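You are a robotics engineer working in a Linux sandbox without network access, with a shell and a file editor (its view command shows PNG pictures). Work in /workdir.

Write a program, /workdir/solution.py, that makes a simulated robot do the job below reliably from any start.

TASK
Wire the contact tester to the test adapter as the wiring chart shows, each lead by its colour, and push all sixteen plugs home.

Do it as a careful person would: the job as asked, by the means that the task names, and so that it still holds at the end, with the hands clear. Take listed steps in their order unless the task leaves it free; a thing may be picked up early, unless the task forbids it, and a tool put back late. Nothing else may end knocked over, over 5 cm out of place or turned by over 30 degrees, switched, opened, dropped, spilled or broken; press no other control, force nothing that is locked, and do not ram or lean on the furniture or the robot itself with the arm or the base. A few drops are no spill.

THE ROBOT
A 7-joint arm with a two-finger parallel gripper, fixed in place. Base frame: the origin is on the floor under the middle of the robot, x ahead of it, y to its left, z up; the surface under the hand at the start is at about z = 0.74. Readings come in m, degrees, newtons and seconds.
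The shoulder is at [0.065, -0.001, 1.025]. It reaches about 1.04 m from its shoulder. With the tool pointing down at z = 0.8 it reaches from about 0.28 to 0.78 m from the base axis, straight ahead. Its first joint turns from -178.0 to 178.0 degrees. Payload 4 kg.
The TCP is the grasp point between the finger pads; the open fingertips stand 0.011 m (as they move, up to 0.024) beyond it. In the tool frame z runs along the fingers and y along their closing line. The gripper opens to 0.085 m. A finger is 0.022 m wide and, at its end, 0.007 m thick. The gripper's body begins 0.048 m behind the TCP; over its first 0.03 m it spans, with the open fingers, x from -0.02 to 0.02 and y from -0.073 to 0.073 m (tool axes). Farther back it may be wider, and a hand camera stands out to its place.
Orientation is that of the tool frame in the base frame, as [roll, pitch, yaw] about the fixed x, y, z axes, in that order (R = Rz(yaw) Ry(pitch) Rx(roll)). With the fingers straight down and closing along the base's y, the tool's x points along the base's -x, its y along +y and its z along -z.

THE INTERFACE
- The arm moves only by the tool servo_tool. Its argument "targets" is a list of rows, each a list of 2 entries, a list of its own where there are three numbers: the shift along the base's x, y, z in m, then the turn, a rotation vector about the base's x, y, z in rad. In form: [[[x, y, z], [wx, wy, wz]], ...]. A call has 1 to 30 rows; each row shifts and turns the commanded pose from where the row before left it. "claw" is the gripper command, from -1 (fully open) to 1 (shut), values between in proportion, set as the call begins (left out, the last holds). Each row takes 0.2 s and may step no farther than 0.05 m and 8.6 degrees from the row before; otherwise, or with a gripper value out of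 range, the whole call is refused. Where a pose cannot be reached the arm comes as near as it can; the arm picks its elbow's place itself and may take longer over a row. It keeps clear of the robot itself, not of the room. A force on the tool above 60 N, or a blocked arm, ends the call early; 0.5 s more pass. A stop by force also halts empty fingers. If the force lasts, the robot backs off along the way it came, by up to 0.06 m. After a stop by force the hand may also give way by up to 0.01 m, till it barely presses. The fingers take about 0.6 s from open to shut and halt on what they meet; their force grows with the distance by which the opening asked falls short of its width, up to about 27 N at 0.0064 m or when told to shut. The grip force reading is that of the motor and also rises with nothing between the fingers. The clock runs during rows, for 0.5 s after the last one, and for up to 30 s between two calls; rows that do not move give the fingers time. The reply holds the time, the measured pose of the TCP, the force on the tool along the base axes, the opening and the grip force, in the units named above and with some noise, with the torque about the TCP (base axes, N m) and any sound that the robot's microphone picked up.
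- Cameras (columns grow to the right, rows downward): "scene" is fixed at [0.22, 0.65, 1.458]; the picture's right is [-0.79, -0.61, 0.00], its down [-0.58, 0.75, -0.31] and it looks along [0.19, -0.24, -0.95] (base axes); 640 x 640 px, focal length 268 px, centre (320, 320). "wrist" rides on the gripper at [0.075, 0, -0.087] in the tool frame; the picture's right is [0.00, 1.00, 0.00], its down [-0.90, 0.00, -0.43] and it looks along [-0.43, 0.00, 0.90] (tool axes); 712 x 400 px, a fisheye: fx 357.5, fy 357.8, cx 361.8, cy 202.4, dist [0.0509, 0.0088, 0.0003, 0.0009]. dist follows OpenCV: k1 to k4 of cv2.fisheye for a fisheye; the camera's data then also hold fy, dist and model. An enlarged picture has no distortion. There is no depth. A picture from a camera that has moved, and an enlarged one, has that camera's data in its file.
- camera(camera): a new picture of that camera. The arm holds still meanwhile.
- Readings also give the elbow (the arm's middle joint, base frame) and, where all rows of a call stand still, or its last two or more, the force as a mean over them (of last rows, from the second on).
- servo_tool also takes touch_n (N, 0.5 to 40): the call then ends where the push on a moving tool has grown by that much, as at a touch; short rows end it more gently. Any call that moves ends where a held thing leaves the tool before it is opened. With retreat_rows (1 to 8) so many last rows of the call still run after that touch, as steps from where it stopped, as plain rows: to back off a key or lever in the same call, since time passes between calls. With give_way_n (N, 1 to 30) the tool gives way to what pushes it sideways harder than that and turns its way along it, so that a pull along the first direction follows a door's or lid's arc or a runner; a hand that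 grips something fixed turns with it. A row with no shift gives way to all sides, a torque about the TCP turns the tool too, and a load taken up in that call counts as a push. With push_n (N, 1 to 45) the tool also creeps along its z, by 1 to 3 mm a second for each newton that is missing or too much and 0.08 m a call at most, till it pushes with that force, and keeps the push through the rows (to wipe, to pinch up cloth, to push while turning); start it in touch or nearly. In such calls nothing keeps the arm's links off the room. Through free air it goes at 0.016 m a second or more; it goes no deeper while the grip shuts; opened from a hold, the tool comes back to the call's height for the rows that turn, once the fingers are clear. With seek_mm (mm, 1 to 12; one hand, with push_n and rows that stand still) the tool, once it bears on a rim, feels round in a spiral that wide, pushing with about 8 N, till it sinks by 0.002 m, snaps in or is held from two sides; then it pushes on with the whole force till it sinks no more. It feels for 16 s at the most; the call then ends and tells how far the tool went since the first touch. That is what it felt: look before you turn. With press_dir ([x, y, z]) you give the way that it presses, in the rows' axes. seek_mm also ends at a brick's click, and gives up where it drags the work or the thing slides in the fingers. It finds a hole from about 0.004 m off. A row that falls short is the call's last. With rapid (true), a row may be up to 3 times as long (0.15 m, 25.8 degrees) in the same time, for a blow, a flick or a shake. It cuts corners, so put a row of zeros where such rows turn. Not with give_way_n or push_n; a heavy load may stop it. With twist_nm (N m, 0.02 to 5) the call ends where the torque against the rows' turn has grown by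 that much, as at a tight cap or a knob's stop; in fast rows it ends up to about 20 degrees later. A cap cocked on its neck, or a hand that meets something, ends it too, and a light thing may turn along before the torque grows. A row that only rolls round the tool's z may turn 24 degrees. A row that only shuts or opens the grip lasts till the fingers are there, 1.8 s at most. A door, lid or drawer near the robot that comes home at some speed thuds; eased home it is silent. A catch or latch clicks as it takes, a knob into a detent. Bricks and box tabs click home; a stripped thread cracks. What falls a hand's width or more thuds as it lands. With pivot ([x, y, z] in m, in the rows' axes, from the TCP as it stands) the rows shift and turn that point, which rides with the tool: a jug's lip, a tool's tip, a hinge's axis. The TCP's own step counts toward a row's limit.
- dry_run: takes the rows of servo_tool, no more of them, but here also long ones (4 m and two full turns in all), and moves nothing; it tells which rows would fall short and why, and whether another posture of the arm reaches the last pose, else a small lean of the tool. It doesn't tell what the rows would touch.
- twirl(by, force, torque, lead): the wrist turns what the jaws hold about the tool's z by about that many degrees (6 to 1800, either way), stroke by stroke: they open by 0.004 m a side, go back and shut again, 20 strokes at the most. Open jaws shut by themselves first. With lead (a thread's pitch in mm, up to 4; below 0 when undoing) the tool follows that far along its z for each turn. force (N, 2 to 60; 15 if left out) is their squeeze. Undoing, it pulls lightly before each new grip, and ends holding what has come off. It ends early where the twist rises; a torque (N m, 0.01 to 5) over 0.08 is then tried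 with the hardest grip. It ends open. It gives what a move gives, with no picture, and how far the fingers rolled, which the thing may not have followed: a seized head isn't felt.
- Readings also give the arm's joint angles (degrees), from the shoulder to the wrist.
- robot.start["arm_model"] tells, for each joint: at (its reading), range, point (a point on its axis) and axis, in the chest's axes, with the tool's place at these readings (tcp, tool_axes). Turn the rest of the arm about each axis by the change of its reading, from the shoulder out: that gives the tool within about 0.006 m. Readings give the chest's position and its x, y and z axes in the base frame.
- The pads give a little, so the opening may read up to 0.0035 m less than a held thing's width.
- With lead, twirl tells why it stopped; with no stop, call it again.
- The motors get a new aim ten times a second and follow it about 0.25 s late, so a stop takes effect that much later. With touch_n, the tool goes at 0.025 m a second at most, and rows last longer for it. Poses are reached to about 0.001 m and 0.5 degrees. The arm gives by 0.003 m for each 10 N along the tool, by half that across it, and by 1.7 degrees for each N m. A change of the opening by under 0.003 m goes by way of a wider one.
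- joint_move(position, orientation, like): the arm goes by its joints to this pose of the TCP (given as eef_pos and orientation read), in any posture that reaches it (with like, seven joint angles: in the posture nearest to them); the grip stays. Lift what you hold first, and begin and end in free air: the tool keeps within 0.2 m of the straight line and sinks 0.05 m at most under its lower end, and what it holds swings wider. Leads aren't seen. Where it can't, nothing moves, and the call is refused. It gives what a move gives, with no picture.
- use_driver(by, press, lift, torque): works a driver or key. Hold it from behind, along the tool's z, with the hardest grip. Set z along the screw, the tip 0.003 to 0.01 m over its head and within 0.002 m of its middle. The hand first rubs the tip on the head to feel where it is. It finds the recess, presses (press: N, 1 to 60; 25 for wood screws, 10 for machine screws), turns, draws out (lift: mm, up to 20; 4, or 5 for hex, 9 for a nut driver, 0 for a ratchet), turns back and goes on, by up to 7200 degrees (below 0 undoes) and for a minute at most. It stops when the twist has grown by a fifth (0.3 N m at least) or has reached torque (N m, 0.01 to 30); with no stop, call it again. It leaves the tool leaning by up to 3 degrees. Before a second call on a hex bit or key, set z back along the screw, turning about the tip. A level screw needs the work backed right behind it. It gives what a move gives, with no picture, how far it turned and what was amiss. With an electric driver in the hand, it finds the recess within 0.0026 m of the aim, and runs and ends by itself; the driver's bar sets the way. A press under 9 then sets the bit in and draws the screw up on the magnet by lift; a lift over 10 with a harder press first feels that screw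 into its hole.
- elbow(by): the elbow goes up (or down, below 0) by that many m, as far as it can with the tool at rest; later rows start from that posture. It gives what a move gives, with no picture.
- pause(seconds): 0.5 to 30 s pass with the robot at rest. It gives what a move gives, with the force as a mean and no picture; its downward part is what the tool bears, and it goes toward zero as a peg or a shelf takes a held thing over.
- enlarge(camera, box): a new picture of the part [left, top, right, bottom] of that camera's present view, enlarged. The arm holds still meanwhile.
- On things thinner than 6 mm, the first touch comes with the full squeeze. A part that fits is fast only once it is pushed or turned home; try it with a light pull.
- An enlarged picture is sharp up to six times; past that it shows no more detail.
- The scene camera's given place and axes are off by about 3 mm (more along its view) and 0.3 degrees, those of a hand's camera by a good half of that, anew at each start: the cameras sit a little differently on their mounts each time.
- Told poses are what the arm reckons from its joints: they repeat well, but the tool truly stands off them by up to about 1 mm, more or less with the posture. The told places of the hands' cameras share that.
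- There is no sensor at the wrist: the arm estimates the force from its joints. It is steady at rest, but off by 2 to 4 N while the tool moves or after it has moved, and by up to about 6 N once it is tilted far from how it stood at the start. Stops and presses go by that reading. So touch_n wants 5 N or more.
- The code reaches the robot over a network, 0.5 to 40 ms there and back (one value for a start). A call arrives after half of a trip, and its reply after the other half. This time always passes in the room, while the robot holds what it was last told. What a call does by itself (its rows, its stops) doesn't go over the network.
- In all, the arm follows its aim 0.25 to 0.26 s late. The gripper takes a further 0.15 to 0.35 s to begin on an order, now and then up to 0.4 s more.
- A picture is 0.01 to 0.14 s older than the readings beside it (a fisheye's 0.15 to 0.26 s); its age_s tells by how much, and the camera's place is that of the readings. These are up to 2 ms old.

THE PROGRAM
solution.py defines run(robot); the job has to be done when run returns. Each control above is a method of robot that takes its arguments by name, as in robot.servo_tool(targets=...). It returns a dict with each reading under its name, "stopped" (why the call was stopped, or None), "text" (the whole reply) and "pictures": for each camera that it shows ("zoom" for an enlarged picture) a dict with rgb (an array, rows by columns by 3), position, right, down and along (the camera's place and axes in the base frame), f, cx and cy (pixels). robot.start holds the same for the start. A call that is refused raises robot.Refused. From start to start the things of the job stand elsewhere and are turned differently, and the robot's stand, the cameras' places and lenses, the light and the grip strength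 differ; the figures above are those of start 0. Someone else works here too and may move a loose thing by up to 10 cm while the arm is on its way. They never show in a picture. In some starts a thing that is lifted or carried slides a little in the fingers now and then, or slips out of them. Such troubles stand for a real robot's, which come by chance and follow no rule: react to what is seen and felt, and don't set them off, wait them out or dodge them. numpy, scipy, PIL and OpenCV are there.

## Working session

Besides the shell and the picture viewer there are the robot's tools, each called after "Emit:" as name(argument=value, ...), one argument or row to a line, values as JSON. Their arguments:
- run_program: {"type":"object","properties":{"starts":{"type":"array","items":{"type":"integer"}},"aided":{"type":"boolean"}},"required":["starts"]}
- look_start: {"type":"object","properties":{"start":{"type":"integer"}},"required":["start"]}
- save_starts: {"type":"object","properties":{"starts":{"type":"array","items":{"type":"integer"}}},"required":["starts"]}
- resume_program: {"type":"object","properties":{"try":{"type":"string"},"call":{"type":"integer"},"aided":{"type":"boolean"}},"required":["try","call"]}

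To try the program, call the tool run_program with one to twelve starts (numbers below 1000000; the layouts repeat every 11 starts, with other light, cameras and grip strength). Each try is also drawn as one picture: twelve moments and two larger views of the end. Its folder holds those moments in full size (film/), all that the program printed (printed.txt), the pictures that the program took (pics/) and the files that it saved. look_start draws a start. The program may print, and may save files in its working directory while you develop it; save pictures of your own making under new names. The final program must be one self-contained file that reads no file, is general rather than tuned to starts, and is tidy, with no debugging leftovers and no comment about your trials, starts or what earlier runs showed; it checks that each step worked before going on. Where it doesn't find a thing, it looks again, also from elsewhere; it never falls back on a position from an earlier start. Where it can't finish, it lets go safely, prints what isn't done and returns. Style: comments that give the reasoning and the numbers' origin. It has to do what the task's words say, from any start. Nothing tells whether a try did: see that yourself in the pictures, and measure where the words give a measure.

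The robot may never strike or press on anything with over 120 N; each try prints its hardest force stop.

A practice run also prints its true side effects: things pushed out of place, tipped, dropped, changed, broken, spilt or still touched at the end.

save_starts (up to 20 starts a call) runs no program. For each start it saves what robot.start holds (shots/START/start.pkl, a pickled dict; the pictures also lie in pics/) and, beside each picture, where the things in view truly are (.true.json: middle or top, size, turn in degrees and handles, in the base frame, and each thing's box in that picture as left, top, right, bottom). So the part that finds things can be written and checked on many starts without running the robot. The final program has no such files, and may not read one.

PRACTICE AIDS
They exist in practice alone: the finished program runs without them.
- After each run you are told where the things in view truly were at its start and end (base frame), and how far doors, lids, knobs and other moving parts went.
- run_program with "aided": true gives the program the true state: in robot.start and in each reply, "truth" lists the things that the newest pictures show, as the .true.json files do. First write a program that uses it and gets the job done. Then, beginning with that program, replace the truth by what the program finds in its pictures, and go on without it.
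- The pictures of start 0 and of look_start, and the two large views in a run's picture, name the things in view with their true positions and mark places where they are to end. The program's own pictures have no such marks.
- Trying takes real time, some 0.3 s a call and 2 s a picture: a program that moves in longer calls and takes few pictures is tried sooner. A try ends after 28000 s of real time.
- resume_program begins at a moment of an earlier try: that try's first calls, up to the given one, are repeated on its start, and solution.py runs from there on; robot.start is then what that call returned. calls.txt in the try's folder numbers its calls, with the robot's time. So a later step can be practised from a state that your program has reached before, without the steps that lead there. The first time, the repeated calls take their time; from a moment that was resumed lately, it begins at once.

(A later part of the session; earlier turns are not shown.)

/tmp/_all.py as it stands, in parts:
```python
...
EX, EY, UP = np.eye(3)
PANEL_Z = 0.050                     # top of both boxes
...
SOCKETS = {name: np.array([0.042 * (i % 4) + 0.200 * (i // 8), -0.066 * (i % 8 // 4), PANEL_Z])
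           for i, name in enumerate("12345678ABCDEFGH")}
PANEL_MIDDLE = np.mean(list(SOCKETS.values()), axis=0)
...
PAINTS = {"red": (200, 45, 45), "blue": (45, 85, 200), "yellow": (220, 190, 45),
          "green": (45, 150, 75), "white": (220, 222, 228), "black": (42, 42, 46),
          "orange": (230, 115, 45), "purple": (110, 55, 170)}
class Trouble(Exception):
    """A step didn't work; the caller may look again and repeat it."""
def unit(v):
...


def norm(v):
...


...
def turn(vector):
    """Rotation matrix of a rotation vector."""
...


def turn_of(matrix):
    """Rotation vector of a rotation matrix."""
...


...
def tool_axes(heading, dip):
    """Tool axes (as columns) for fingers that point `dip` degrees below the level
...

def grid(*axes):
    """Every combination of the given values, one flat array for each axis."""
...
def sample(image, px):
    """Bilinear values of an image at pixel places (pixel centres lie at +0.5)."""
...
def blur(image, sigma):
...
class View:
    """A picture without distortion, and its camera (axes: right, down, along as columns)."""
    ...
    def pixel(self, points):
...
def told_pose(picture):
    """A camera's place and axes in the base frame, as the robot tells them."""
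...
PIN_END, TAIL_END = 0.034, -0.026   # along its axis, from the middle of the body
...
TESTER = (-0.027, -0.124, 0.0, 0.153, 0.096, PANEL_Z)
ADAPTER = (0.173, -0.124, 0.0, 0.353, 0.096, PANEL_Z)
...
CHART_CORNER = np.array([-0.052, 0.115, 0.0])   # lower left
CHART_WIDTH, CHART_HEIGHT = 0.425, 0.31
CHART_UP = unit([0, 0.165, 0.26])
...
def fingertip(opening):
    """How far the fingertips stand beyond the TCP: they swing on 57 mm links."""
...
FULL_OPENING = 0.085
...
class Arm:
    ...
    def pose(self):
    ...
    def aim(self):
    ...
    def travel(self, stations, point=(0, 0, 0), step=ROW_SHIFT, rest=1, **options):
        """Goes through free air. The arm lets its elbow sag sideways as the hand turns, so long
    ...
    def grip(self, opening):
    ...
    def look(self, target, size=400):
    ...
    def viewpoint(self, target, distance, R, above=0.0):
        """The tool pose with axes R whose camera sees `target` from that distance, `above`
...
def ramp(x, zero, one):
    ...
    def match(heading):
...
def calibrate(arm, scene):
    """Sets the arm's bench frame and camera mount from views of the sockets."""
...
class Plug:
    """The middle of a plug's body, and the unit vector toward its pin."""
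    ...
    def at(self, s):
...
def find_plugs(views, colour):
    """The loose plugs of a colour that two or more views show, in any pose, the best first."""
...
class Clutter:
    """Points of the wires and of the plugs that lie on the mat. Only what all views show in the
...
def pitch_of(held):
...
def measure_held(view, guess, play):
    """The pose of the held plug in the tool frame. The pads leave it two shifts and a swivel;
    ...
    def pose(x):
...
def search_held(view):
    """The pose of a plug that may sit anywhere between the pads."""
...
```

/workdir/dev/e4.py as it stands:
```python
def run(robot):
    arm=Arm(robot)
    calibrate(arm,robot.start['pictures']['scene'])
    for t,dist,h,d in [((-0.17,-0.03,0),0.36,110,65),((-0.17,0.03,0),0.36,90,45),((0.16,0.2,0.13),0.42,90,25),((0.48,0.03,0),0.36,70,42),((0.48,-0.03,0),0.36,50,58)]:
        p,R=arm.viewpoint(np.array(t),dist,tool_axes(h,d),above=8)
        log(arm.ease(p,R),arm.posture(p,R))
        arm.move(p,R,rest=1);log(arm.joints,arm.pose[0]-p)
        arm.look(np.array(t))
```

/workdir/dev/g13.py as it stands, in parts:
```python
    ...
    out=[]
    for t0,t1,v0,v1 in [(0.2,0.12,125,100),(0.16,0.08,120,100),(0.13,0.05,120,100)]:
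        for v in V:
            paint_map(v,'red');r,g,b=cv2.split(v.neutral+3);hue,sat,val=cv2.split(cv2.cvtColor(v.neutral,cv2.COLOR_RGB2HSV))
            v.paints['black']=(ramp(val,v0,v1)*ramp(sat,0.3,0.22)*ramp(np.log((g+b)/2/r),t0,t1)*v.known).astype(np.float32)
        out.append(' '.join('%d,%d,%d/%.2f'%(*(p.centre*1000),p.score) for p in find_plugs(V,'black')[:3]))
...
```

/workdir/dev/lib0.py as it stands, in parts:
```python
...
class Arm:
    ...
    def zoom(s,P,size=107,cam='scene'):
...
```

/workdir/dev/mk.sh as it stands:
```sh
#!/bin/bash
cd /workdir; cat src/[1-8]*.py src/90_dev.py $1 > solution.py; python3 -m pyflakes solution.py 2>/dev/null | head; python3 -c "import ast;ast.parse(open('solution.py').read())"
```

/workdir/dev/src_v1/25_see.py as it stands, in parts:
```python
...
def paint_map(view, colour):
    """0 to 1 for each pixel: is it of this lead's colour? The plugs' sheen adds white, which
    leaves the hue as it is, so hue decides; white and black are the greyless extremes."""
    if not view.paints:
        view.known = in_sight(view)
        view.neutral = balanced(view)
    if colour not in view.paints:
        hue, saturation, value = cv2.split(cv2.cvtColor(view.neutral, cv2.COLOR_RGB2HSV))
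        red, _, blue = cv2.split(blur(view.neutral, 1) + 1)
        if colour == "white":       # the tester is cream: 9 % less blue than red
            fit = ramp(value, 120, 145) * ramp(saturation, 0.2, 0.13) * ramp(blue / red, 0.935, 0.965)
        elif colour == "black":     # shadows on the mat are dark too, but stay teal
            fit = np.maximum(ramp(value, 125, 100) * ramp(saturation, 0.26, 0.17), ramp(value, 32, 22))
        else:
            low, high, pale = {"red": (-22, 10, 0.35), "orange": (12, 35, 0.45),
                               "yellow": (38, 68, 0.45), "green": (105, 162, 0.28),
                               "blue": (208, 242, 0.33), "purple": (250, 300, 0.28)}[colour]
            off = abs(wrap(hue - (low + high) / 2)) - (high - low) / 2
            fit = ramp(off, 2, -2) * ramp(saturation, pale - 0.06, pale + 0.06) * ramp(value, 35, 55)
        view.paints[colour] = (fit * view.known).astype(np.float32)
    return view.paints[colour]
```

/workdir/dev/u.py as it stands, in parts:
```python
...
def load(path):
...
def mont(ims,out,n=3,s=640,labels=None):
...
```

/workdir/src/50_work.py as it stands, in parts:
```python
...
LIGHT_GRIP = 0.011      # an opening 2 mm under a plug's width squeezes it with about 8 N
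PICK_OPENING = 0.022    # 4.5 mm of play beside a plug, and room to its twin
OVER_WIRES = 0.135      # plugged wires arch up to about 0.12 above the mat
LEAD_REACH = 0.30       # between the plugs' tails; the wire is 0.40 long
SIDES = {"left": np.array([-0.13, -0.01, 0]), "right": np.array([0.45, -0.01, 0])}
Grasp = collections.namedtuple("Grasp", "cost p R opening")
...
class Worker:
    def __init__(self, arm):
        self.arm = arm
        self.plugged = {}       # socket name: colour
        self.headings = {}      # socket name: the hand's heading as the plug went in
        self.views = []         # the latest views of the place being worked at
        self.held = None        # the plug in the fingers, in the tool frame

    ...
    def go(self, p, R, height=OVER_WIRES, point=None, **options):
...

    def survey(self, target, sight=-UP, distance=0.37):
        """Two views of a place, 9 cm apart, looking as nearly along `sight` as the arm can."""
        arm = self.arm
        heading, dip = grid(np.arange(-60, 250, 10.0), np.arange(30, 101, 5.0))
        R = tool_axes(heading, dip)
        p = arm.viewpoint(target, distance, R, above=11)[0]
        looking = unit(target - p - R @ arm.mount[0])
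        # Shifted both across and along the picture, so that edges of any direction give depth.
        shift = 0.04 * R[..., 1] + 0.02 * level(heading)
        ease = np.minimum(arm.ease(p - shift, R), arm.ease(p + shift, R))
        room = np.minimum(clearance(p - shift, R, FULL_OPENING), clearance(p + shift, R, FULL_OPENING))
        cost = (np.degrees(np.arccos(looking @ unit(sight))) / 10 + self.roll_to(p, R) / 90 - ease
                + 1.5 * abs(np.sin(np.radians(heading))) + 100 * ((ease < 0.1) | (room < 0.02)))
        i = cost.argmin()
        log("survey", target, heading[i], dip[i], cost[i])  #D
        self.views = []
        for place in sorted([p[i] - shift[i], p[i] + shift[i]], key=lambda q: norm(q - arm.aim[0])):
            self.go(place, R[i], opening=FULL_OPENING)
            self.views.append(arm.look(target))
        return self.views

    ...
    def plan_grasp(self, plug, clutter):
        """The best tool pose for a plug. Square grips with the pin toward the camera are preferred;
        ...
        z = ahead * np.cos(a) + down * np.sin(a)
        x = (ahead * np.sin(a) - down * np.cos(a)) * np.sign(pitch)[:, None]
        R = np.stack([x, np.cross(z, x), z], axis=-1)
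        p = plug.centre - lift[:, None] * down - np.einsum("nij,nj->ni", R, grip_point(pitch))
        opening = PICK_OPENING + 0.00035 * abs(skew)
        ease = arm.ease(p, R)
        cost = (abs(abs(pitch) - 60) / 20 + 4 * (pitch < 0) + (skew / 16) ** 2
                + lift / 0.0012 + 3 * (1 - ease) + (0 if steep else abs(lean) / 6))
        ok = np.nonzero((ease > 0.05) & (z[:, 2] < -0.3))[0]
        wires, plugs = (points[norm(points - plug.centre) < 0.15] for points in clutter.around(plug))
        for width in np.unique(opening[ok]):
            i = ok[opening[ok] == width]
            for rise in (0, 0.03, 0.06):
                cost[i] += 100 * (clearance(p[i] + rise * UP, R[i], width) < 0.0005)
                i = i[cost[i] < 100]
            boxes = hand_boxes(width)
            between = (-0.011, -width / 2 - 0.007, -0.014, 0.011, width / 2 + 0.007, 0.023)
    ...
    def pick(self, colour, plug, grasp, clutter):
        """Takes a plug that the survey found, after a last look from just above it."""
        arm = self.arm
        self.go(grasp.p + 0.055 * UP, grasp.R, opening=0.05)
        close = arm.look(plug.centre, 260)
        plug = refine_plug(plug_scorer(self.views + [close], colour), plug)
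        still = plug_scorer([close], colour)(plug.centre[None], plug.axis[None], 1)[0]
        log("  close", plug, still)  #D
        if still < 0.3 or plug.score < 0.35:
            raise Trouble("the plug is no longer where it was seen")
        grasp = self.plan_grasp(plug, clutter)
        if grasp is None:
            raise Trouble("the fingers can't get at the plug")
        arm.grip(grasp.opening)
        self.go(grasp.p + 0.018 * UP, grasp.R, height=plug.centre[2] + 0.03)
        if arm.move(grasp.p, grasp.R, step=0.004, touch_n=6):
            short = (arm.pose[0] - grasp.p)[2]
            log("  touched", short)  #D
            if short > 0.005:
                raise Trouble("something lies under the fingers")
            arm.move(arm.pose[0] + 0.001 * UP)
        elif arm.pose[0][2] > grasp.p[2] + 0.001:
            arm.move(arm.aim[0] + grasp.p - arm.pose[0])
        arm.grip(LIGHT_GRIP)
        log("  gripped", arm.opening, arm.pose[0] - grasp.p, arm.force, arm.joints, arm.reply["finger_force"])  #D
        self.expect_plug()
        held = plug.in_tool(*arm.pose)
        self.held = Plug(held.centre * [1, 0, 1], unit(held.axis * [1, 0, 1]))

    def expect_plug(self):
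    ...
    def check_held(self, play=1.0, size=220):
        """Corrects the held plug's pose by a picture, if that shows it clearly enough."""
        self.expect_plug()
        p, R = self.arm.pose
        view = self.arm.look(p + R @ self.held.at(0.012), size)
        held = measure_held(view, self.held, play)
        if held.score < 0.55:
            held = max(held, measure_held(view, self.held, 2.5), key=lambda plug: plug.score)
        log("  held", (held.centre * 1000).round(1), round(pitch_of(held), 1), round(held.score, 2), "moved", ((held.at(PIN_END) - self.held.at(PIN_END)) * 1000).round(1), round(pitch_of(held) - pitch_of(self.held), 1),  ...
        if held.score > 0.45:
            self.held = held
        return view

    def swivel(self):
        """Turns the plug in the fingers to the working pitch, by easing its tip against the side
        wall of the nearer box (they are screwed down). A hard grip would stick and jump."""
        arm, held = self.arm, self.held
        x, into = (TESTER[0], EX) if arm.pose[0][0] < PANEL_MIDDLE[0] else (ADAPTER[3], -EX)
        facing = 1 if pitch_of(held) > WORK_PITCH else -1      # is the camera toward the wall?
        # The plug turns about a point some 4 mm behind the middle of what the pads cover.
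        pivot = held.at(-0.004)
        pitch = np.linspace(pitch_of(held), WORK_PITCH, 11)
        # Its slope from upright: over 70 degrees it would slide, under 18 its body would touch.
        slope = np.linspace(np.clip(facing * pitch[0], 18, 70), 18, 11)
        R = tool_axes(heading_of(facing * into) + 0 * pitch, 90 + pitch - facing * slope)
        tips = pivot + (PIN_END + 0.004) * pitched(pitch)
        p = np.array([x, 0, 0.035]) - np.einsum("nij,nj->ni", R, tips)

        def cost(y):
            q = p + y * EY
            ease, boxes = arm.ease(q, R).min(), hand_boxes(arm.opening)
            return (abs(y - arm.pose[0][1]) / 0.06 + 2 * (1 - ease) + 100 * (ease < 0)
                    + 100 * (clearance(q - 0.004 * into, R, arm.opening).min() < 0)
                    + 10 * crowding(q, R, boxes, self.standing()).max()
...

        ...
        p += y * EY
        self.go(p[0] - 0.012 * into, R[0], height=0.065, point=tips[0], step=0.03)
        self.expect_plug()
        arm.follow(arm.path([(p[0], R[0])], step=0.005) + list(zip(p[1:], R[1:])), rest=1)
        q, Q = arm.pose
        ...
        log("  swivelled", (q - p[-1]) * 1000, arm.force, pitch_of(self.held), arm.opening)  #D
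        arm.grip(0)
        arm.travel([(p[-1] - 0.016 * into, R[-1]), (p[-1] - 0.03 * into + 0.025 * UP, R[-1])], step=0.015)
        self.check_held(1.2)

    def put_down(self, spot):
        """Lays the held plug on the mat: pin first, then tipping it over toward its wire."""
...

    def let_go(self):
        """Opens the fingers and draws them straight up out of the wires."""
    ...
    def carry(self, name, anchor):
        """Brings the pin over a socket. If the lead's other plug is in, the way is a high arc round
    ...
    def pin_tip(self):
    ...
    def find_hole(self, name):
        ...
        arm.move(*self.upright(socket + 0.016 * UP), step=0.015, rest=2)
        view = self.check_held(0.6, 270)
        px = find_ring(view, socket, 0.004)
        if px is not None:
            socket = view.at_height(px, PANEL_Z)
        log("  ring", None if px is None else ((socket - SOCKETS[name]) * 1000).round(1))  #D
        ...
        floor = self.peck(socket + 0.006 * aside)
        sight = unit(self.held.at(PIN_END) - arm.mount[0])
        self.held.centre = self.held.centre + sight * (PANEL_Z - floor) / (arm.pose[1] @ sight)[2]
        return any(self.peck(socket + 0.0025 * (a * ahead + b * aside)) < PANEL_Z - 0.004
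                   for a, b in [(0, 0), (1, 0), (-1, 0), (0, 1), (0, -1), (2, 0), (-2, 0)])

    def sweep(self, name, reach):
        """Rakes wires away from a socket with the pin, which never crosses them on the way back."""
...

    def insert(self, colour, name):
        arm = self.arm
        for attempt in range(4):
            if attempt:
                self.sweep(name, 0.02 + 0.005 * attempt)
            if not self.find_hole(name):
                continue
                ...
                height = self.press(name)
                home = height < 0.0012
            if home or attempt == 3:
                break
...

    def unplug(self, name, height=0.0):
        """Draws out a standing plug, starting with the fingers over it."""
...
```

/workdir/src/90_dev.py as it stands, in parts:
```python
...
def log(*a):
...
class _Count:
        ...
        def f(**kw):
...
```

View /workdir/pics/a.png

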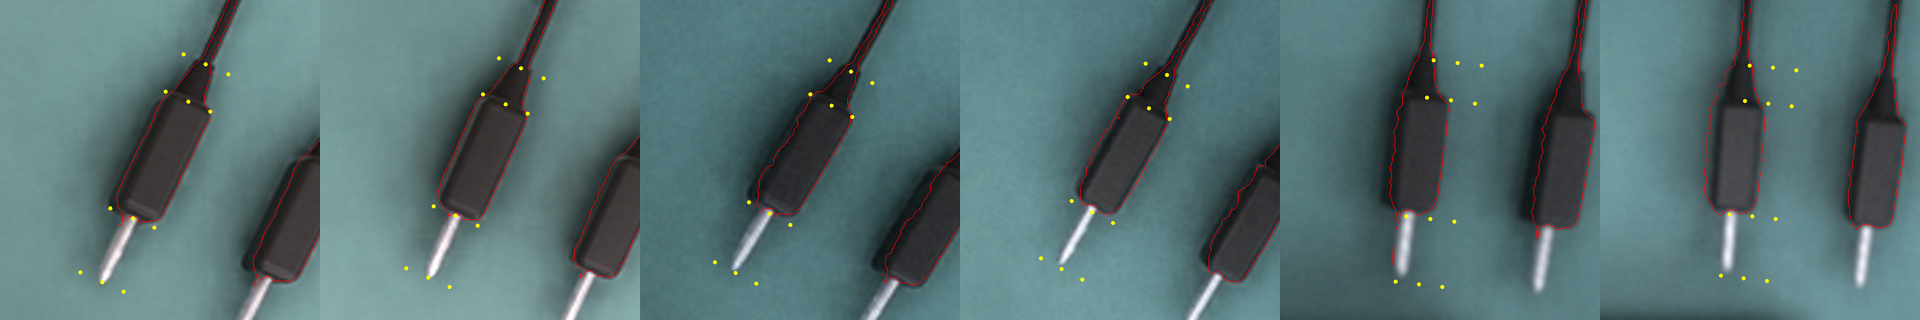

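```bash
cd /workdir/dev; python3 - <<'EOF'
s=open('g13.py').read()
s=s.replace("[(0.2,0.12,125,100),(0.16,0.08,120,100),(0.13,0.05,120,100)]","[(0.6,0.5,0,0),(0.68,0.56,0,0),(0.55,0.45,0,0)]")
s=s.replace("ramp(val,v0,v1)*ramp(sat,0.3,0.22)*ramp(np.log((g+b)/2/r),t0,t1)*v.known","np.maximum(ramp(val,120,100)*ramp(sat,0.17,0.1),ramp(sat,0.5,0.4)*ramp(val,110,90)*ramp(val/cv2.morphologyEx(val,cv2.MORPH_CLOSE,np.ones((int(0.022*v.f/v.place[2]),)*2)),t0,t1))*v.known")
open('g13.py','w').write(s)
EOF
python3 g13.py
```

```text
0 500 451,-145,6/0.85 466,-109,6/0.83 160,68,43/0.51 | 451,-145,6/0.77 466,-109,6/0.72 160,68,43/0.51 | 450,-146,6/0.86 466,-109,6/0.84 160,68,43/0.49
0 536 422,-51,6/0.81 381,-67,118/0.46 370,-64,79/0.44 | 422,-50,6/0.77 370,-72,81/0.45 383,-63,127/0.45 | 421,-51,6/0.82 374,-70,97/0.52 370,-63,79/0.46
1 602 449,-147,6/0.88 407,-104,6/0.88 158,-97,43/0.61 | 407,-104,6/0.83 449,-147,6/0.82 158,-97,43/0.61 | 449,-147,6/0.88 408,-103,6/0.87 159,-98,44/0.62
1 610 408,-104,6/0.89 450,-147,6/0.88 161,-97,45/0.61 | 408,-104,6/0.85 449,-147,6/0.83 161,-97,45/0.61 | 408,-104,6/0.88 450,-147,6/0.88 161,-97,45/0.62
17 500 460,-103,6/0.85 454,-142,6/0.84 158,-20,42/0.51 | 460,-103,6/0.79 454,-142,6/0.74 159,-26,40/0.48 | 454,-143,6/0.85 460,-104,6/0.84 159,-26,40/0.48
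17 542 182,-50,73/0.50 285,-63,81/0.49 169,-100,57/0.46 | 182,-50,73/0.50 285,-63,81/0.49 169,-100,57/0.46 | 176,-52,63/0.53 285,-63,81/0.49 169,-100,57/0.46
3 569 403,-140,6/0.83 407,-102,6/0.83 172,-45,52/0.48 | 407,-101,6/0.81 403,-140,6/0.79 172,-45,52/0.48 | 403,-140,6/0.81 407,-102,6/0.80 172,-45,52/0.48
3 583 406,-112,6/0.85 403,-140,6/0.84 335,46,56/0.42 | 403,-139,6/0.86 405,-112,6/0.85 427,-104,77/0.51 | 406,-112,6/0.81 403,-140,6/0.80 335,46,56/0.41
3 594 406,-111,6/0.86 403,-139,6/0.85 | 405,-111,6/0.87 403,-139,6/0.86 | 406,-111,6/0.81 403,-139,6/0.80
3 635 372,-145,6/0.86 | 373,-145,6/0.85 | 372,-145,6/0.86
```

```bash
cd /workdir; python3 - <<'EOF'
s=open('src/25_see.py').read()
a=s.index('        elif colour == "black":');b=s.index("        else:\n            low, high")
s=s[:a]+'''        elif colour == "black":     # grey on top; its flanks mirror the mat, but darker than shadows
            across = int(0.022 * view.f / view.place[2])
            shade = value / (cv2.morphologyEx(value, cv2.MORPH_CLOSE, np.ones((across, across))) + 1)
            fit = np.maximum(ramp(value, 120, 100) * ramp(saturation, 0.17, 0.1),
                             ramp(value, 110, 90) * ramp(saturation, 0.5, 0.4) * ramp(shade, 0.58, 0.48))
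'''+s[b:]
open('src/25_see.py','w').write(s)
EOF
cd dev; grep -n "chart" -i e*.py | cut -c1-260; cat ../runs/007_start16/log.txt ../runs/007_start16/printed.txt 2>/dev/null| cut -c1-100 | tail -12; ls ../runs/007_start16 ../runs/007_start16/pics | head -40
```

```text
[10 19/23] calib 42 1.0606 [0.4308 0.4657 0.738 ] -44.9052 [ 0.0747 -0.0005 -0.0843] [ 60.8  50.4  6
[12 21/26] calib 49 1.0747 [0.4311 0.4658 0.738 ] -44.9676 [ 0.0746 -0.0003 -0.0843] [ 77.9  49.   6
[12 21/26] 1.0 (0.46850110587126664, 2.9206291091937415, 34.96579848515773, -5.985877700410302)
[13 25/28] [ 96.8  19.8  37.2 103.2 -20.4  37.   14.9] [0.0001 0.0002 0.001 ]
[14 25/29] 1.0 (0.36573689832656064, 88.97729785941068, 29.305693781510517, -122.96519895288121)
[15 31/33] [  58.4   27.   -40.5  121.    92.9   47.3 -121.6] [0.0002 0.     0.0015]
[16 31/34] 0.7433 (0.3071659486687905, 36.41753703086079, -33.72346896222808, -22.164291262903962)
[17 33/36] [ -28.1   25.1  -66.2  131.6  175.9   25.8 -152. ] [0.0007 0.0004 0.0013]
[18 33/37] 1.0 (0.39035483088226325, 67.9547405027246, -22.63859990245949, -46.19757301061329)
[19 36/39] [ -38.8   37.7  -50.4  116.5  146.2    8.8 -112.8] [0.001  0.0001 0.0002]
[20 36/40] 1.0 (0.47634228440524046, 7.130649827836645, 24.674265155089188, -11.248815829514694)
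[21 38/42] [  32.9   24.6   31.3  101.4  154.5  -26.8 -162.8] [0.     0.0007 0.0007]
../runs/007_start16:
calls.txt
film
film.png
log.txt
pics
printed.txt
sight.pkl
solution.py
views.pkl

../runs/007_start16/pics:
000_scene.json
000_scene.png
000_wrist.json
000_wrist.png
003_zoom.json
003_zoom.png
005_zoom.json
005_zoom.png
008_zoom.json
008_zoom.png
010_zoom.json
010_zoom.png
013_zoom.json
013_zoom.png
015_zoom.json
015_zoom.png
018_zoom.json
018_zoom.png
021_zoom.json
021_zoom.png
023_zoom.json
023_zoom.png
025_zoom.json
025_zoom.png
028_zoom.json
028_zoom.png
```

```bash
cd /workdir/dev; grep -n "CHART\|tool_axes(90" e4.py e3.py e5.py| cut -c1-260; python3 - <<'EOF'
from u import *
fs=sorted(glob.glob('../runs/007_start16/pics/*zoom.png'))
mont(fs,'../pics/a.png',8,160,[f[-12:-9] for f in fs])
EOF
```

```text
(no output)
```

View /workdir/pics/a.png

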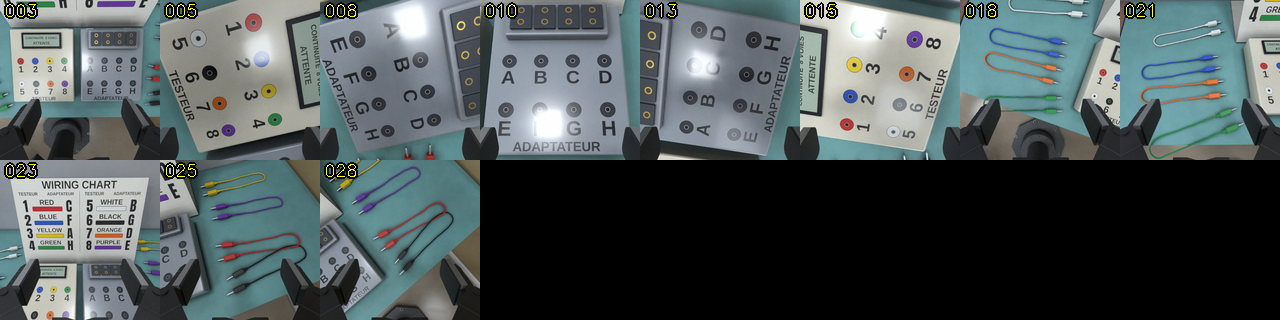

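```bash
cd /workdir/dev; cat > g15.py <<'EOF'
from lib import *
from u import load
ims=[]
for run,o,h in [('007_start16',(0.4311,0.4658,0.740),-44.97)]:
    pic=load(f'../runs/{run}/pics/023_zoom.png');place,axes=told_pose(pic);F=turn(np.radians(h)*UP)
    v=View(pic,(place-o)@F,F.T@axes);print(v.place,v.axes[:,2])
    u,w=np.meshgrid(np.arange(-0.02,0.445,0.0005),np.arange(0.33,-0.02,-0.0005))
    im=sample(v.rgb,v.pixel(CHART_CORNER+u[...,None]*EX+w[...,None]*CHART_UP))
    Image.fromarray(im).save('../pics/a.png')
EOF
python3 g15.py
```

```text
[ 0.1659 -0.112   0.4152] [-0.0008  0.6352 -0.7723]
```

View /workdir/pics/a.png

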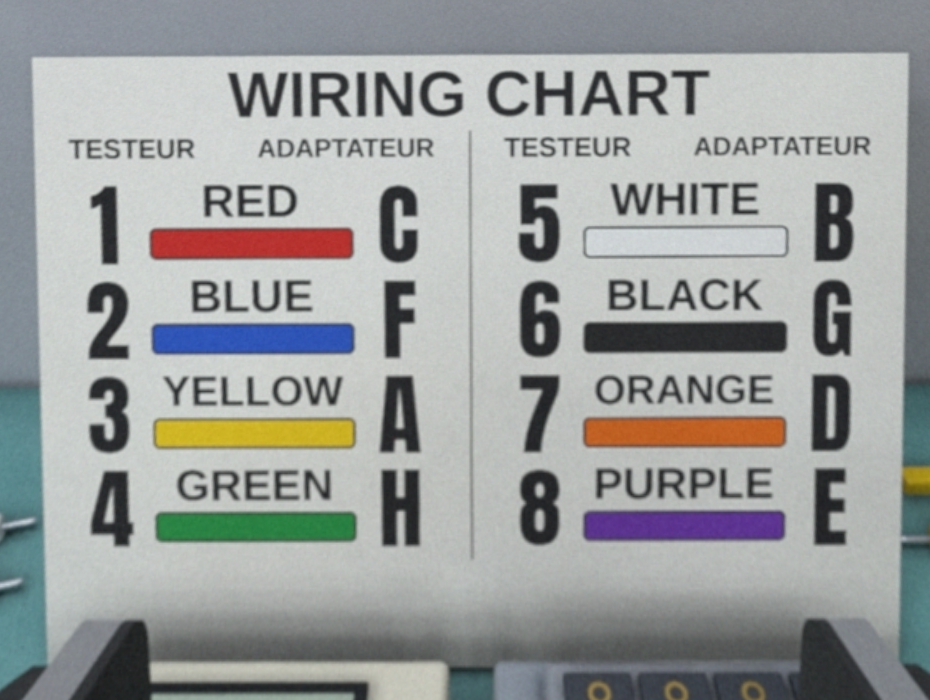

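```bash
cd /workdir/dev; python3 - <<'EOF'
from lib import *
im=np.array(Image.open('../pics/a.png'))
g=im.max(2).astype(np.float32);ink=g<0.55*cv2.morphologyEx(blur(g,1),cv2.MORPH_CLOSE,np.ones((45,45)))
n,lab,st,c=cv2.connectedComponentsWithStats(ink.astype(np.uint8))
B=[s for s in st if 64<s[3]<92 and 22<s[2]<52]
B=sorted(B,key=lambda s:s[0]);B=sum([sorted(B[i:i+4],key=lambda s:s[1]) for i in range(0,16,4)],[])
G={k:cv2.resize(ink[y:y+h,x:x+w].astype(np.float32),(9,14),interpolation=cv2.INTER_AREA) for k,(x,y,w,h,_) in zip('1234CFAH5678BGDE',B)}
for names in('12345678','ABCDEFGH'):
    for r in range(14): print('  '.join(''.join('.+#'[min(2,int(x*3))] for x in G[k][r]) for k in names))
    T={k:np.minimum(2,(G[k]*3).astype(int))/2 for k in names}
    D=np.array([[np.mean((G[a]-T[b])**2) for b in names] for a in names]);print(np.diag(D).round(3),np.sort(D,1)[:,1].round(3))
EOF
```

```text
....####+  .+#####..  .+#####..  ..+#####.  +#######+  ..+###+..  #########  ..+###+..
.+######+  +#######.  +#######.  ..+#####.  +#######+  .#######.  #########  +#######.
########+  ####+####  ####.###+  ..######.  +###++++.  ####.###+  +++++####  ####+####
++++####+  ###+.+###  ###..+###  ..######.  +##+.....  ###..+##+  .....###+  ###..+###
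...+#####  ###+.+###  .....###+  .+##.###.  +######+.  ###......  ....####.  ###+.+###
...+#####  .++..####  ....####.  .##+.###.  +#######+  ###+.++..  ....###+.  +#######+
....#####  .....###.  ....####.  .##..###.  +##+.+###  ########.  ...####..  .#######.
....#####  ....###+.  ....+###+  +##..###.  .....+###  #########  ...###+..  ####+####
....#####  ...####..  .....+###  ###..###.  .....+###  ###+.####  ..####...  ###..+###
....#####  ..####...  ###..+###  ###++###+  ###+.+###  ###..+###  ..###+...  ###...###
....#####  .####....  ###..+###  #########  ###+.+###  ###..+###  .+###....  ###..+###
....#####  .####++++  ####.####  #########  ####+###+  ####+###+  .####....  ####+####
....#####  +########  .#######.  .....###.  +#######.  +#######.  .####....  +#######.
....#####  +########  .+#####..  .....###.  ..+###+..  .+####+..  .###+....  .+#####..
[0.006 0.014 0.014 0.011 0.007 0.015 0.007 0.014] [0.271 0.235 0.14  0.25  0.168 0.074 0.271 0.076]
.+#####..  #######+.  ..#####..  #######+.  +########  ########+  ..+####..  ###...###
.######+.  ########+  .#######.  ########+  #########  #########  .#######.  ###+.+###
.######+.  ###+.####  ####+####  ####.####  #####++++  #####++++  ####+####  ###+.+###
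.###+##+.  ###+.+###  ###+.+###  ###+.+###  ####+....  ####.....  ###+.+###  ###+.+###
.###.###.  ###+.+###  ###+.+###  ###+..###  ####+....  ####.....  ###+..+#+  ###+.+###
.###.###.  ########.  ###+..+++  ###+..###  #####+++.  ########+  ###+.....  #########
.##+.###.  #######+.  ###+.....  ###+..###  #########  #########  ###+.####  #########
+##+.###.  ####.###+  ###+.....  ###+.+###  ########+  ########+  ###++####  ####+####
+##+.###.  ###+.+###  ###+..###  ###+.+###  ####+....  ####.....  ###+.+###  ###+.+###
+##+.###.  ###+..###  ###+.+###  ###+.+###  ####.....  ####+....  ###+.+###  ###+.+###
########+  ###+.+###  ###+.+###  ###..+###  ####.....  ####+....  ###..+###  ###+.+###
####+###+  ####.####  ####+####  ###+.###+  ####+++++  ####+....  ####.####  ###+.+###
###...###  ########.  .#######+  ########.  #########  ####+....  +########  ###+..###
###...###  #######..  ..+####+.  #######+.  #########  ####+....  .+####.##  ###+..###
[0.013 0.017 0.012 0.013 0.005 0.008 0.016 0.011] [0.218 0.066 0.109 0.064 0.094 0.094 0.092 0.127]
```

```bash
cd /workdir; cat > src/35_chart.py <<'EOF'
# ---------------------------------------------------------------------------
# Reading the chart: two columns of four lines, each with digit, colour bar and letter
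# ---------------------------------------------------------------------------
DIGIT_SHAPES = """
..#######  .+#####..  .+#####..  ..+#####.  +#######+  .+#####+.  #########  .+#####+.
#########  ####+####  ####.###+  ..######.  +###++++.  ####.###+  +++++####  ####+####
...+#####  ###+.+###  ###..+###  ..######.  +###++...  ###..+##+  .....###+  ###..+###
...+#####  .++..####  ....####.  .##+.###.  +#######+  ###+.++..  ....###+.  +#######+
....#####  ....###+.  ....####.  .##..###.  +##+.+###  #########  ...####..  +#######+
....#####  ..+####..  +++..+###  ###..###.  +++..+###  ###+.+###  ..####...  ###..+###
....#####  .####....  ###..+###  #########  ###+.+###  ###..+###  .+###....  ###..+###
....#####  .####++++  ####+####  #########  ####+###+  ####+###+  .####....  ####+####
....#####  +########  .+#####..  .....###.  .+#####+.  .+#####+.  .###+....  .+#####+."""
LETTER_SHAPES = """
.+#####..  ########.  .+#####+.  ########.  #########  #########  .+#####+.  ###...###
.######+.  ###+.####  ####+####  ####+####  #####++++  #####++++  ####+####  ###+.+###
.###.###.  ###+.+###  ###+.+###  ###+.+###  ####+....  ####+....  ###+.+###  ###+.+###
.###.###.  ########.  ###+..+++  ###+..###  #####+++.  ########+  ###+.....  #########
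+##+.###.  ########.  ###+.....  ###+..###  #########  #########  ###+.####  #########
+##+.###.  ###+.+###  ###+..###  ###+.+###  ####+....  ####+....  ###+.+###  ###+.+###
########+  ###+.+###  ###+.+###  ###+.+###  ####.....  ####+....  ###..+###  ###+.+###
###+.+###  ####+####  ####+####  ####+###+  ####+++++  ####+....  ####+####  ###+.+###
###...###  #######+.  .+#####+.  ########.  #########  ####+....  .+####+##  ###+..###"""


def best_order(misfits, limit):
    """Gives each row its own column, as every socket and every lead appears once on the chart."""
    rows, columns = linear_sum_assignment(misfits)
    log("chart", misfits[rows, columns].round(3), np.sort(misfits, axis=1)[:, 1].round(3))  #D
    if misfits[rows, columns].max() > limit:
        raise Trouble("the chart can't be read")
    return columns


def read_glyphs(ink, boxes, shapes):
    shapes = np.array([[[".+#".index(c) / 2 for c in word] for word in line.split()]
                       for line in shapes.strip().splitlines()]).transpose(1, 0, 2)
    glyphs = np.array([cv2.resize(ink[y:y + h, x:x + w], (9, 9), interpolation=cv2.INTER_AREA)
                       for x, y, w, h in boxes])
    return best_order(np.mean((glyphs[:, None] - shapes) ** 2, axis=(2, 3)), 0.1)


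def read_chart(view):
    """The two sockets of each lead, by its colour."""
    across, up = np.meshgrid(np.arange(-0.06, CHART_WIDTH + 0.06, 0.0005), np.arange(CHART_HEIGHT, 0.03, -0.0005))
    sheet = blur(sample(view.rgb, view.pixel(CHART_CORNER + across[..., None] * EX + up[..., None] * CHART_UP)), 1)
    sheet /= cv2.morphologyEx(sheet, cv2.MORPH_CLOSE, np.ones((45, 45))) + 1    # the paper becomes 1
    ink = (sheet.max(axis=2) < 0.55).astype(np.float32)
    # The sockets' names are the only print that is about 20 mm wide and 39 mm tall.
    boxes = sorted(tuple(box[:4]) for box in cv2.connectedComponentsWithStats(ink.astype(np.uint8))[2]
                   if 22 < box[2] < 54 and 64 < box[3] < 92)
    if len(boxes) != 16:
        raise Trouble("the chart isn't wholly in sight")
    columns = [sorted(boxes[i:i + 4], key=lambda box: box[1]) for i in range(0, 16, 4)]
    digits, letters = columns[0] + columns[2], columns[1] + columns[3]
    bars = np.array([sheet[y + h * 3 // 4, x + w + 40:end - 40].mean(axis=0)
                     for (x, y, w, h), (end, *_) in zip(digits, letters)])
    colours = best_order(norm(bars[:, None] - np.array(list(PAINTS.values())) / 220), 0.35)
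    return {list(PAINTS)[c]: ("12345678"[d], "ABCDEFGH"[a]) for c, d, a in zip(
        colours, read_glyphs(ink, digits, DIGIT_SHAPES), read_glyphs(ink, letters, LETTER_SHAPES))}


EOF
cd dev; cat >> g15.py <<'EOF'
    log=print;print(read_chart(v))
EOF
python3 g15.py
```

```text
[ 0.1659 -0.112   0.4152] [-0.0008  0.6352 -0.7723]
{'red': ('1', 'C'), 'blue': ('2', 'F'), 'yellow': ('3', 'A'), 'green': ('4', 'H'), 'white': ('5', 'B'), 'black': ('6', 'G'), 'orange': ('7', 'D'), 'purple': ('8', 'E')}
```

```bash
cd /workdir; python3 - <<'EOF'
s=open('src/50_work.py').read()
def rep(a,b,n=1):
    global s
    assert a in s,a
    s=s.replace(a,b,n)
rep('''    def survey(self, target, sight=-UP, distance=0.37):
        """Two views of a place, 9 cm apart, looking as nearly along `sight` as the arm can."""''',
'''    def survey(self, target, sight=-UP, distance=0.37, wide=EY):
        """Two views of a place, 9 cm apart, as nearly as the arm can along `sight` and with
        the picture's width along `wide`."""''')
rep("np.arange(30, 101, 5.0))","np.arange(15, 101, 5.0))")
rep("+ 1.5 * abs(np.sin(np.radians(heading))) + 100","+ 2 * norm(np.cross(R[..., 1], wide)) + 100")
rep('''        self.views = [] ''','''        self.misses = []        # grasps that didn't work
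        self.views = [] ''')
rep('''        ok = np.nonzero((ease > 0.05)''','''        cost += 2 * (abs(pitch) > 90)
        for miss in self.misses:
            cost += 3 * (norm(p - miss.p) < 0.02) * (1 + (norm(turn_of(R @ miss.R.T)) < 0.3))
        ok = np.nonzero((ease > 0.05)''')
rep('''        arm.grip(grasp.opening)
''','''        self.misses.append(grasp)       # till it has worked
        arm.grip(grasp.opening)
''')
rep('''        if held.score < 0.55:
            held = max(held, measure_held(view, self.held, 2.5), key=lambda plug: plug.score)
''','''        if held.score < 0.62:       # wrong poses reach about 0.5
            other = search_held(view)
            held = other if other.score > held.score + 0.03 else held
''')
rep('''        slope = np.linspace(np.clip(facing * pitch[0], 18, 70), 18, 11)''',
'''        slope = np.linspace(np.interp(facing * pitch[0], (18, 55, 75, 90), (18, 55, 55, 70)), 18, 11)''')
rep('''        p = np.array([x, 0, 0.035]) - np.einsum("nij,nj->ni", R, tips)''',
'''        # The arm gives 1 mm for each newton. Without that allowance the tip slides up the wall.
        give = np.interp(np.arange(11), (0, 2, 5, 10), (0.003, 0.006, 0.005, 0.0015))[:, None] * into
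        p = np.array([x, 0, 0.030]) + give - np.einsum("nij,nj->ni", R, tips)''')
rep('''        self.go(p[0] - 0.012 * into, R[0], height=0.065, point=tips[0], step=0.03)
        self.expect_plug()
''','''        near = (x * EX - self.pin_tip()) @ into > 0 and abs(y - self.pin_tip()[1]) < 0.12
        self.go(p[0] - 0.016 * into, R[0], 0.065 if near else OVER_WIRES, tips[0], step=0.03)
        self.expect_plug()
        arm.grip(LIGHT_GRIP)
''')
rep('''        arm.grip(LIGHT_GRIP)
        log("  gripped"''','''        arm.grip(0)
        log("  gripped"''')
rep('''    def put_down(self, spot):''','''    def straight(self):
        """Does the held plug point along the fingers, and stand far enough out of them?"""
        return -6 < pitch_of(self.held) < 27 and self.held.centre[2] > 0.012

    def straighten(self):
        for _ in range(3):
            self.swivel()
            if self.straight():
                return
        raise Trouble("the plug doesn't swivel")

    def haul(self, over, side):
        """Lifts the whole lead by the held plug, straight up over a place, and lays its other
        plug on the open mat with the pin pointing away from the robot."""
        arm, tail = self.arm, self.held.at(TAIL_END)
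        inward = np.sign(PANEL_MIDDLE[0] - side[0]) * EX
        spot = side - 0.03 * inward + 0.03 * EY
        top = OVER_WIRES + LEAD_HANG
        places = np.array([over * [1, 1, 0] + 0.28 * UP, over * [1, 1, 0] + top * UP, spot + top * UP,
                           spot + (LEAD_HANG - 0.01) * UP,
                           spot + 0.06 * inward - 0.10 * EY + (LEAD_HANG - 0.10) * UP,
                           spot + 0.13 * inward - 0.11 * EY + 0.24 * UP])
        R = tool_axes(*grid(np.arange(0, 181, 15.0), np.arange(20, 91, 10.0)))
        ease = np.min([arm.ease(place - R @ tail, R) for place in places], axis=0)
        R = R[np.argmax(3 * np.minimum(ease, 0.7) - norm(turn_of(R @ arm.aim[1].T)))]
        log("  haul", over, ease.max())  #D
        self.go(places[0] - R @ tail, R, 0.2, tail, step=0.03)
        arm.travel([(place - R @ tail, R) for place in places[1:3]], step=0.015, rest=6)
        arm.look(spot + 0.1 * UP)  #D
        arm.travel([(place - R @ tail, R) for place in places[3:]], step=0.015)
        self.expect_plug()

    def put_down(self, spot):''')
rep('''SIDES = {''','''LEAD_HANG = 0.43        # from a held plug's tail down to the other one's tip
SIDES = {''')
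rep('''SIDES = {"left": np.array([-0.13, -0.01, 0]), "right": np.array([0.45, -0.01, 0])}''','''SIDES = np.array([(-0.13, -0.01, 0), (0.45, -0.01, 0)])     # the open mat beside the boxes''')
rep('''        view = self.check_held(0.6, 270)
''','''        view = self.check_held(0.6, 270)
        if not self.straight():
            return False
''')
rep('''        sight = unit(self.held.at(PIN_END) - arm.mount[0])
        self.held.centre = self.held.centre + sight * (PANEL_Z - floor) / (arm.pose[1] @ sight)[2]
''','''        if not arm.reply["stopped"]:
            raise Trouble("the pin isn't where it was seen")
        sight = unit(self.held.at(PIN_END) - arm.mount[0])
        if abs(floor - PANEL_Z - 0.003) > 0.001:        # else it may stand on a wire
            self.held.centre = self.held.centre + sight * (FLOOR_Z - floor) / (arm.pose[1] @ sight)[2]
''')
rep("PICK_OPENING = 0.022 ","FLOOR_Z = PANEL_Z - 0.0006      # the rings stand a little proud of what the pin feels\nPICK_OPENING = 0.022 ")
rep('''    def insert(self, colour, name):
        arm = self.arm
        for attempt in range(4):
            if attempt:
                self.sweep(name, 0.02 + 0.005 * attempt)
''','''    def insert(self, colour, name, anchor):
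        arm = self.arm
        for attempt in range(4):
            if not self.straight():
                self.straighten()
                self.carry(name, anchor)
            elif attempt == 0:
                self.carry(name, anchor)
            else:
                self.sweep(name, 0.02 + 0.005 * attempt)
''')
rep("home = height < 0.0012\n","home = abs(height) < 0.0015\n                if height < -0.003:\n                    del self.plugged[name]\n                    raise Trouble(\"the plug doesn't stand in its socket\")\n")
s=s.rstrip()+'''

    def hover(self, name):
        """Goes over a standing plug, turned as when it went in."""
        R = tool_axes(self.headings[name], 90.0)
        self.go(SOCKETS[name] * [1, 1, 0] + (OVER_WIRES + fingertip(0)) * UP, R, opening=PICK_OPENING)


'''
open('src/50_work.py','w').write(s)
EOF
cat > src/60_job.py <<'EOF'
# ---------------------------------------------------------------------------
# The job
# ---------------------------------------------------------------------------
def side_of(place):
    return SIDES[int(place[0] > PANEL_MIDDLE[0])]


def in_the_open(plug):
    """Does it lie on the mat beside the boxes?"""
    return 0 < plug.centre[2] < 0.045 and not TESTER[0] < plug.centre[0] < ADAPTER[3]


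class Job:
    def __init__(self, robot):
        self.robot = robot
        self.arm = Arm(robot)
        self.worker = Worker(self.arm)
        self.chart = {}         # colour: its two sockets
        self.sides = {}         # colour: the side on which the lead was last seen

    def prepare(self):
        calibrate(self.arm, self.robot.start["pictures"]["scene"])
        middle = CHART_CORNER + CHART_WIDTH / 2 * EX + 0.15 * CHART_UP
        views = self.worker.survey(middle, unit([0, 1, -0.9]), 0.45, EX)
        self.chart = read_chart(views[0])
        if self.chart != read_chart(views[1]):
            raise Trouble("two readings of the chart differ")
        log(self.chart)  #D
        surveys = [self.worker.survey(side) for side in SIDES]
        for colour in self.chart:
            found = [find_plugs(views, colour)[:2] for views in surveys]
            self.sides[colour] = SIDES[np.argmax([sum(plug.score ** 4 for plug in plugs) for plugs in found])]

    def search(self, colour):
        """Looks in one place after another; yields the loose plugs of a colour where it sees any."""
        side = self.sides[colour]
        outward = np.sign(side[0] - PANEL_MIDDLE[0]) * EX
        places = [(side, -UP), (side - 0.12 * EY, unit([0, 0.5, -1])), (PANEL_MIDDLE + 0.1 * outward, -UP),
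                  (PANEL_MIDDLE - 0.1 * outward, -UP), (side + 0.12 * (outward + EY), -UP),
                  (SIDES.sum(axis=0) - side, -UP)]
        for place, sight in places:
            views = self.worker.survey(place, sight)
            plugs = [plug for plug in find_plugs(views, colour) if plug.score > 0.64 and all(
                norm(plug.centre - SOCKETS[name] - 0.02 * UP) > 0.02 for name in self.worker.plugged)]
            log(colour, "x", plugs)  #D
            if plugs:
                yield plugs, Clutter(views)

    def choose(self, colour, anchor):
        """The plug to take next, as (plug, grasp, clutter) or None, and all plugs seen on the way."""
        seen, options = [], []
        for plugs, clutter in self.search(colour):
            for plug in plugs[:1 if anchor else 2]:
                seen.append(plug)
                grasp = self.worker.plan_grasp(plug, clutter)
                if grasp:
                    # The plug that is left behind swings away from the one taken, so the one nearer
                    # to the chart or to the bench's edge goes first.
                    outer = np.sign(plug.centre[1] - np.mean([other.centre[1] for other in plugs[:2]]))
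                    bonus = outer * np.interp(plug.centre[1], (-0.15, -0.08, 0.02, 0.12), (-2, 0, 0, 2.5))
                    options.append((grasp.cost - bonus + 20 * (not in_the_open(plug)), plug, grasp, clutter))
            if any(cost < 20 for cost, *_ in options) or (anchor and max(plug.score for plug in seen) > 0.72):
                break
        return min(options, key=lambda option: option[0], default=None), seen

    def fish(self, colour, anchor, seen):
        """Fetches a plug that the fingers can't get at onto the open mat, by its twin."""
        worker = self.worker
        log("FISH", colour, anchor, seen)  #D
        worker.hover(anchor)
        worker.unplug(anchor)
        worker.haul(seen[0].centre if seen else SOCKETS[anchor], self.sides[colour])
        worker.insert(colour, anchor, None)

    def advance(self, colour):
        """One step toward having both plugs of a lead in."""
        worker = self.worker
        free = [name for name in self.chart[colour] if name not in worker.plugged]
        anchor = next((name for name in self.chart[colour] if name not in free), None)
        option, seen = self.choose(colour, anchor)
        if anchor and (option is None or option[0] + 4 * len(worker.misses) > 26):
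            worker.misses.clear()
            return self.fish(colour, anchor, seen)
        if option is None:
            raise Trouble(f"no {colour} plug can be taken")
        _, plug, grasp, clutter = option
        worker.pick(colour, plug, grasp, clutter)
        self.sides[colour] = side = side_of(plug.centre)
        twins = [other for other in seen if norm(other.centre - plug.centre) > 0.012]
        if not anchor and not any(map(in_the_open, twins)):
            worker.haul((twins or [plug])[0].centre, side)
        worker.insert(colour, min(free, key=lambda name: abs(SOCKETS[name][0] - side[0])), anchor)
        worker.misses.clear()

    def recover(self, colour):
        """Empties the hand after a mishap, putting a plug down on the mat if it can."""
        worker = self.worker
        try:
            if worker.held is not None:
                worker.expect_plug()
                worker.put_down(self.sides[colour])
                return
        except Trouble as trouble:
            log("TROUBLE2", trouble)  #D
            pass
        worker.let_go()

    def connect(self, colour):
        for _ in range(8):
            if all(name in self.worker.plugged for name in self.chart[colour]):
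                break
            try:
                self.advance(colour)
            except Trouble as trouble:
                log("TROUBLE", trouble)  #D
                self.recover(colour)

    def order(self):
        """Short leads first: long ones sag onto the panel between their sockets."""
        return sorted(self.chart, key=lambda colour: norm(np.subtract(*map(SOCKETS.get, self.chart[colour]))).round(3))


EOF
cat > dev/e11.py <<'EOF'
def run(robot):
    j=Job(robot);j.prepare();w=j.worker;arm=j.arm
    for c in j.order():
        j.connect(c)
        w.go(*arm.viewpoint(PANEL_MIDDLE, 0.36, tool_axes(90., 60.), above=9),opening=FULL_OPENING);arm.look(PANEL_MIDDLE);log("panel",c)
    for dx,s in [(-0.1,(0.7,0.35,-1)),(-0.1,(-0.3,0.8,-1)),(0.1,(0.3,0.8,-1)),(0.1,(-0.7,0.35,-1))]:
        w.survey(PANEL_MIDDLE+dx*EX+0.02*UP,unit(s),0.25,unit(np.cross(UP,s)));log("inspect")
EOF
dev/mk.sh dev/e11.py; cat > dev/picks.py <<'EOF'
import re,sys,glob
"one line per plug; -q prints only the lines that aren't plain"
quiet='-q' in sys.argv
for d in sorted(sum([glob.glob('/workdir/runs/'+a+'*') for a in sys.argv[1:] if a[0]!='-'],[])):
    g='';line='';out=[];last=''
    for l in open(d+'/log.txt'):
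        m=re.match(r'\[(\d+) (\S+)\s+(.*)',l)
        if not m: continue
        n,t=m[1],m[3];last=m[2]
        short=lambda s:re.sub(r'\s+',' ',re.sub(r'(\d)\.\d*(?=[ \]])',r'\1',s)).replace('Plug(','').replace(' up0','').replace(')','').replace('[ ','[').replace(' x [',' ').replace('s0.','.')
        if re.match(r'[a-z]+ x \[',t):
            if line: out.append(line)
            line=n+' '+short(t)[:-1]
        elif t.startswith('grasp'): g=t
        elif t.startswith('gripped'):
            m=re.search(r'\[\s*(\S+)\s+(\S+).*pitch (\S+) skew (\S+) lean (\S+) lift (\S+)',g)
            line+=' | y%.0f p%s'%(float(m[2]),m[3])+''.join(' %s%g'%(k,v) for k,v in [('k',float(m[4])),('l',float(m[5])),('+',float(m[6])*1000)] if v)
            w=1000*float(t.split()[1]);line+=' w%.1f'%w if abs(w-13.2)>0.7 else ''
        elif t.startswith('held'):
            m=re.search(r'\] (\S+) (\S+)',t);line+=' %.0f/%s'%(float(m[1]),m[2][1:])
        elif t.startswith('peck'): line+='*'
        elif t.startswith('TROUBLE'): line+=' !'+n+' '+t[8:40]
        elif t.startswith('HEARD'):
            if t[6:]!='snap': line+=' !%s %s'%(n,t[6:])
        elif t.startswith('press'): line+=' !%s press%s'%(n,short(t[5:t.index(']')+1]))
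        elif re.match(r'FISH|haul|unplug |STOP|SNAG|INSPECT',t): line+=' !%s %s'%(n,t[:60] if t[0] in 'SI' else t.split()[0])
        elif t.startswith('RESULT'): line+=' '+' '.join(t.split()[2:]).replace(' home','')
    out.append(line)
    print('==',d.split('/')[-1],last)
    for line in out:
        if not quiet or '!' in line or line.count('*')!=2 or line.count('/')!=2: print(line)
EOF
```

```text
(no output)
```

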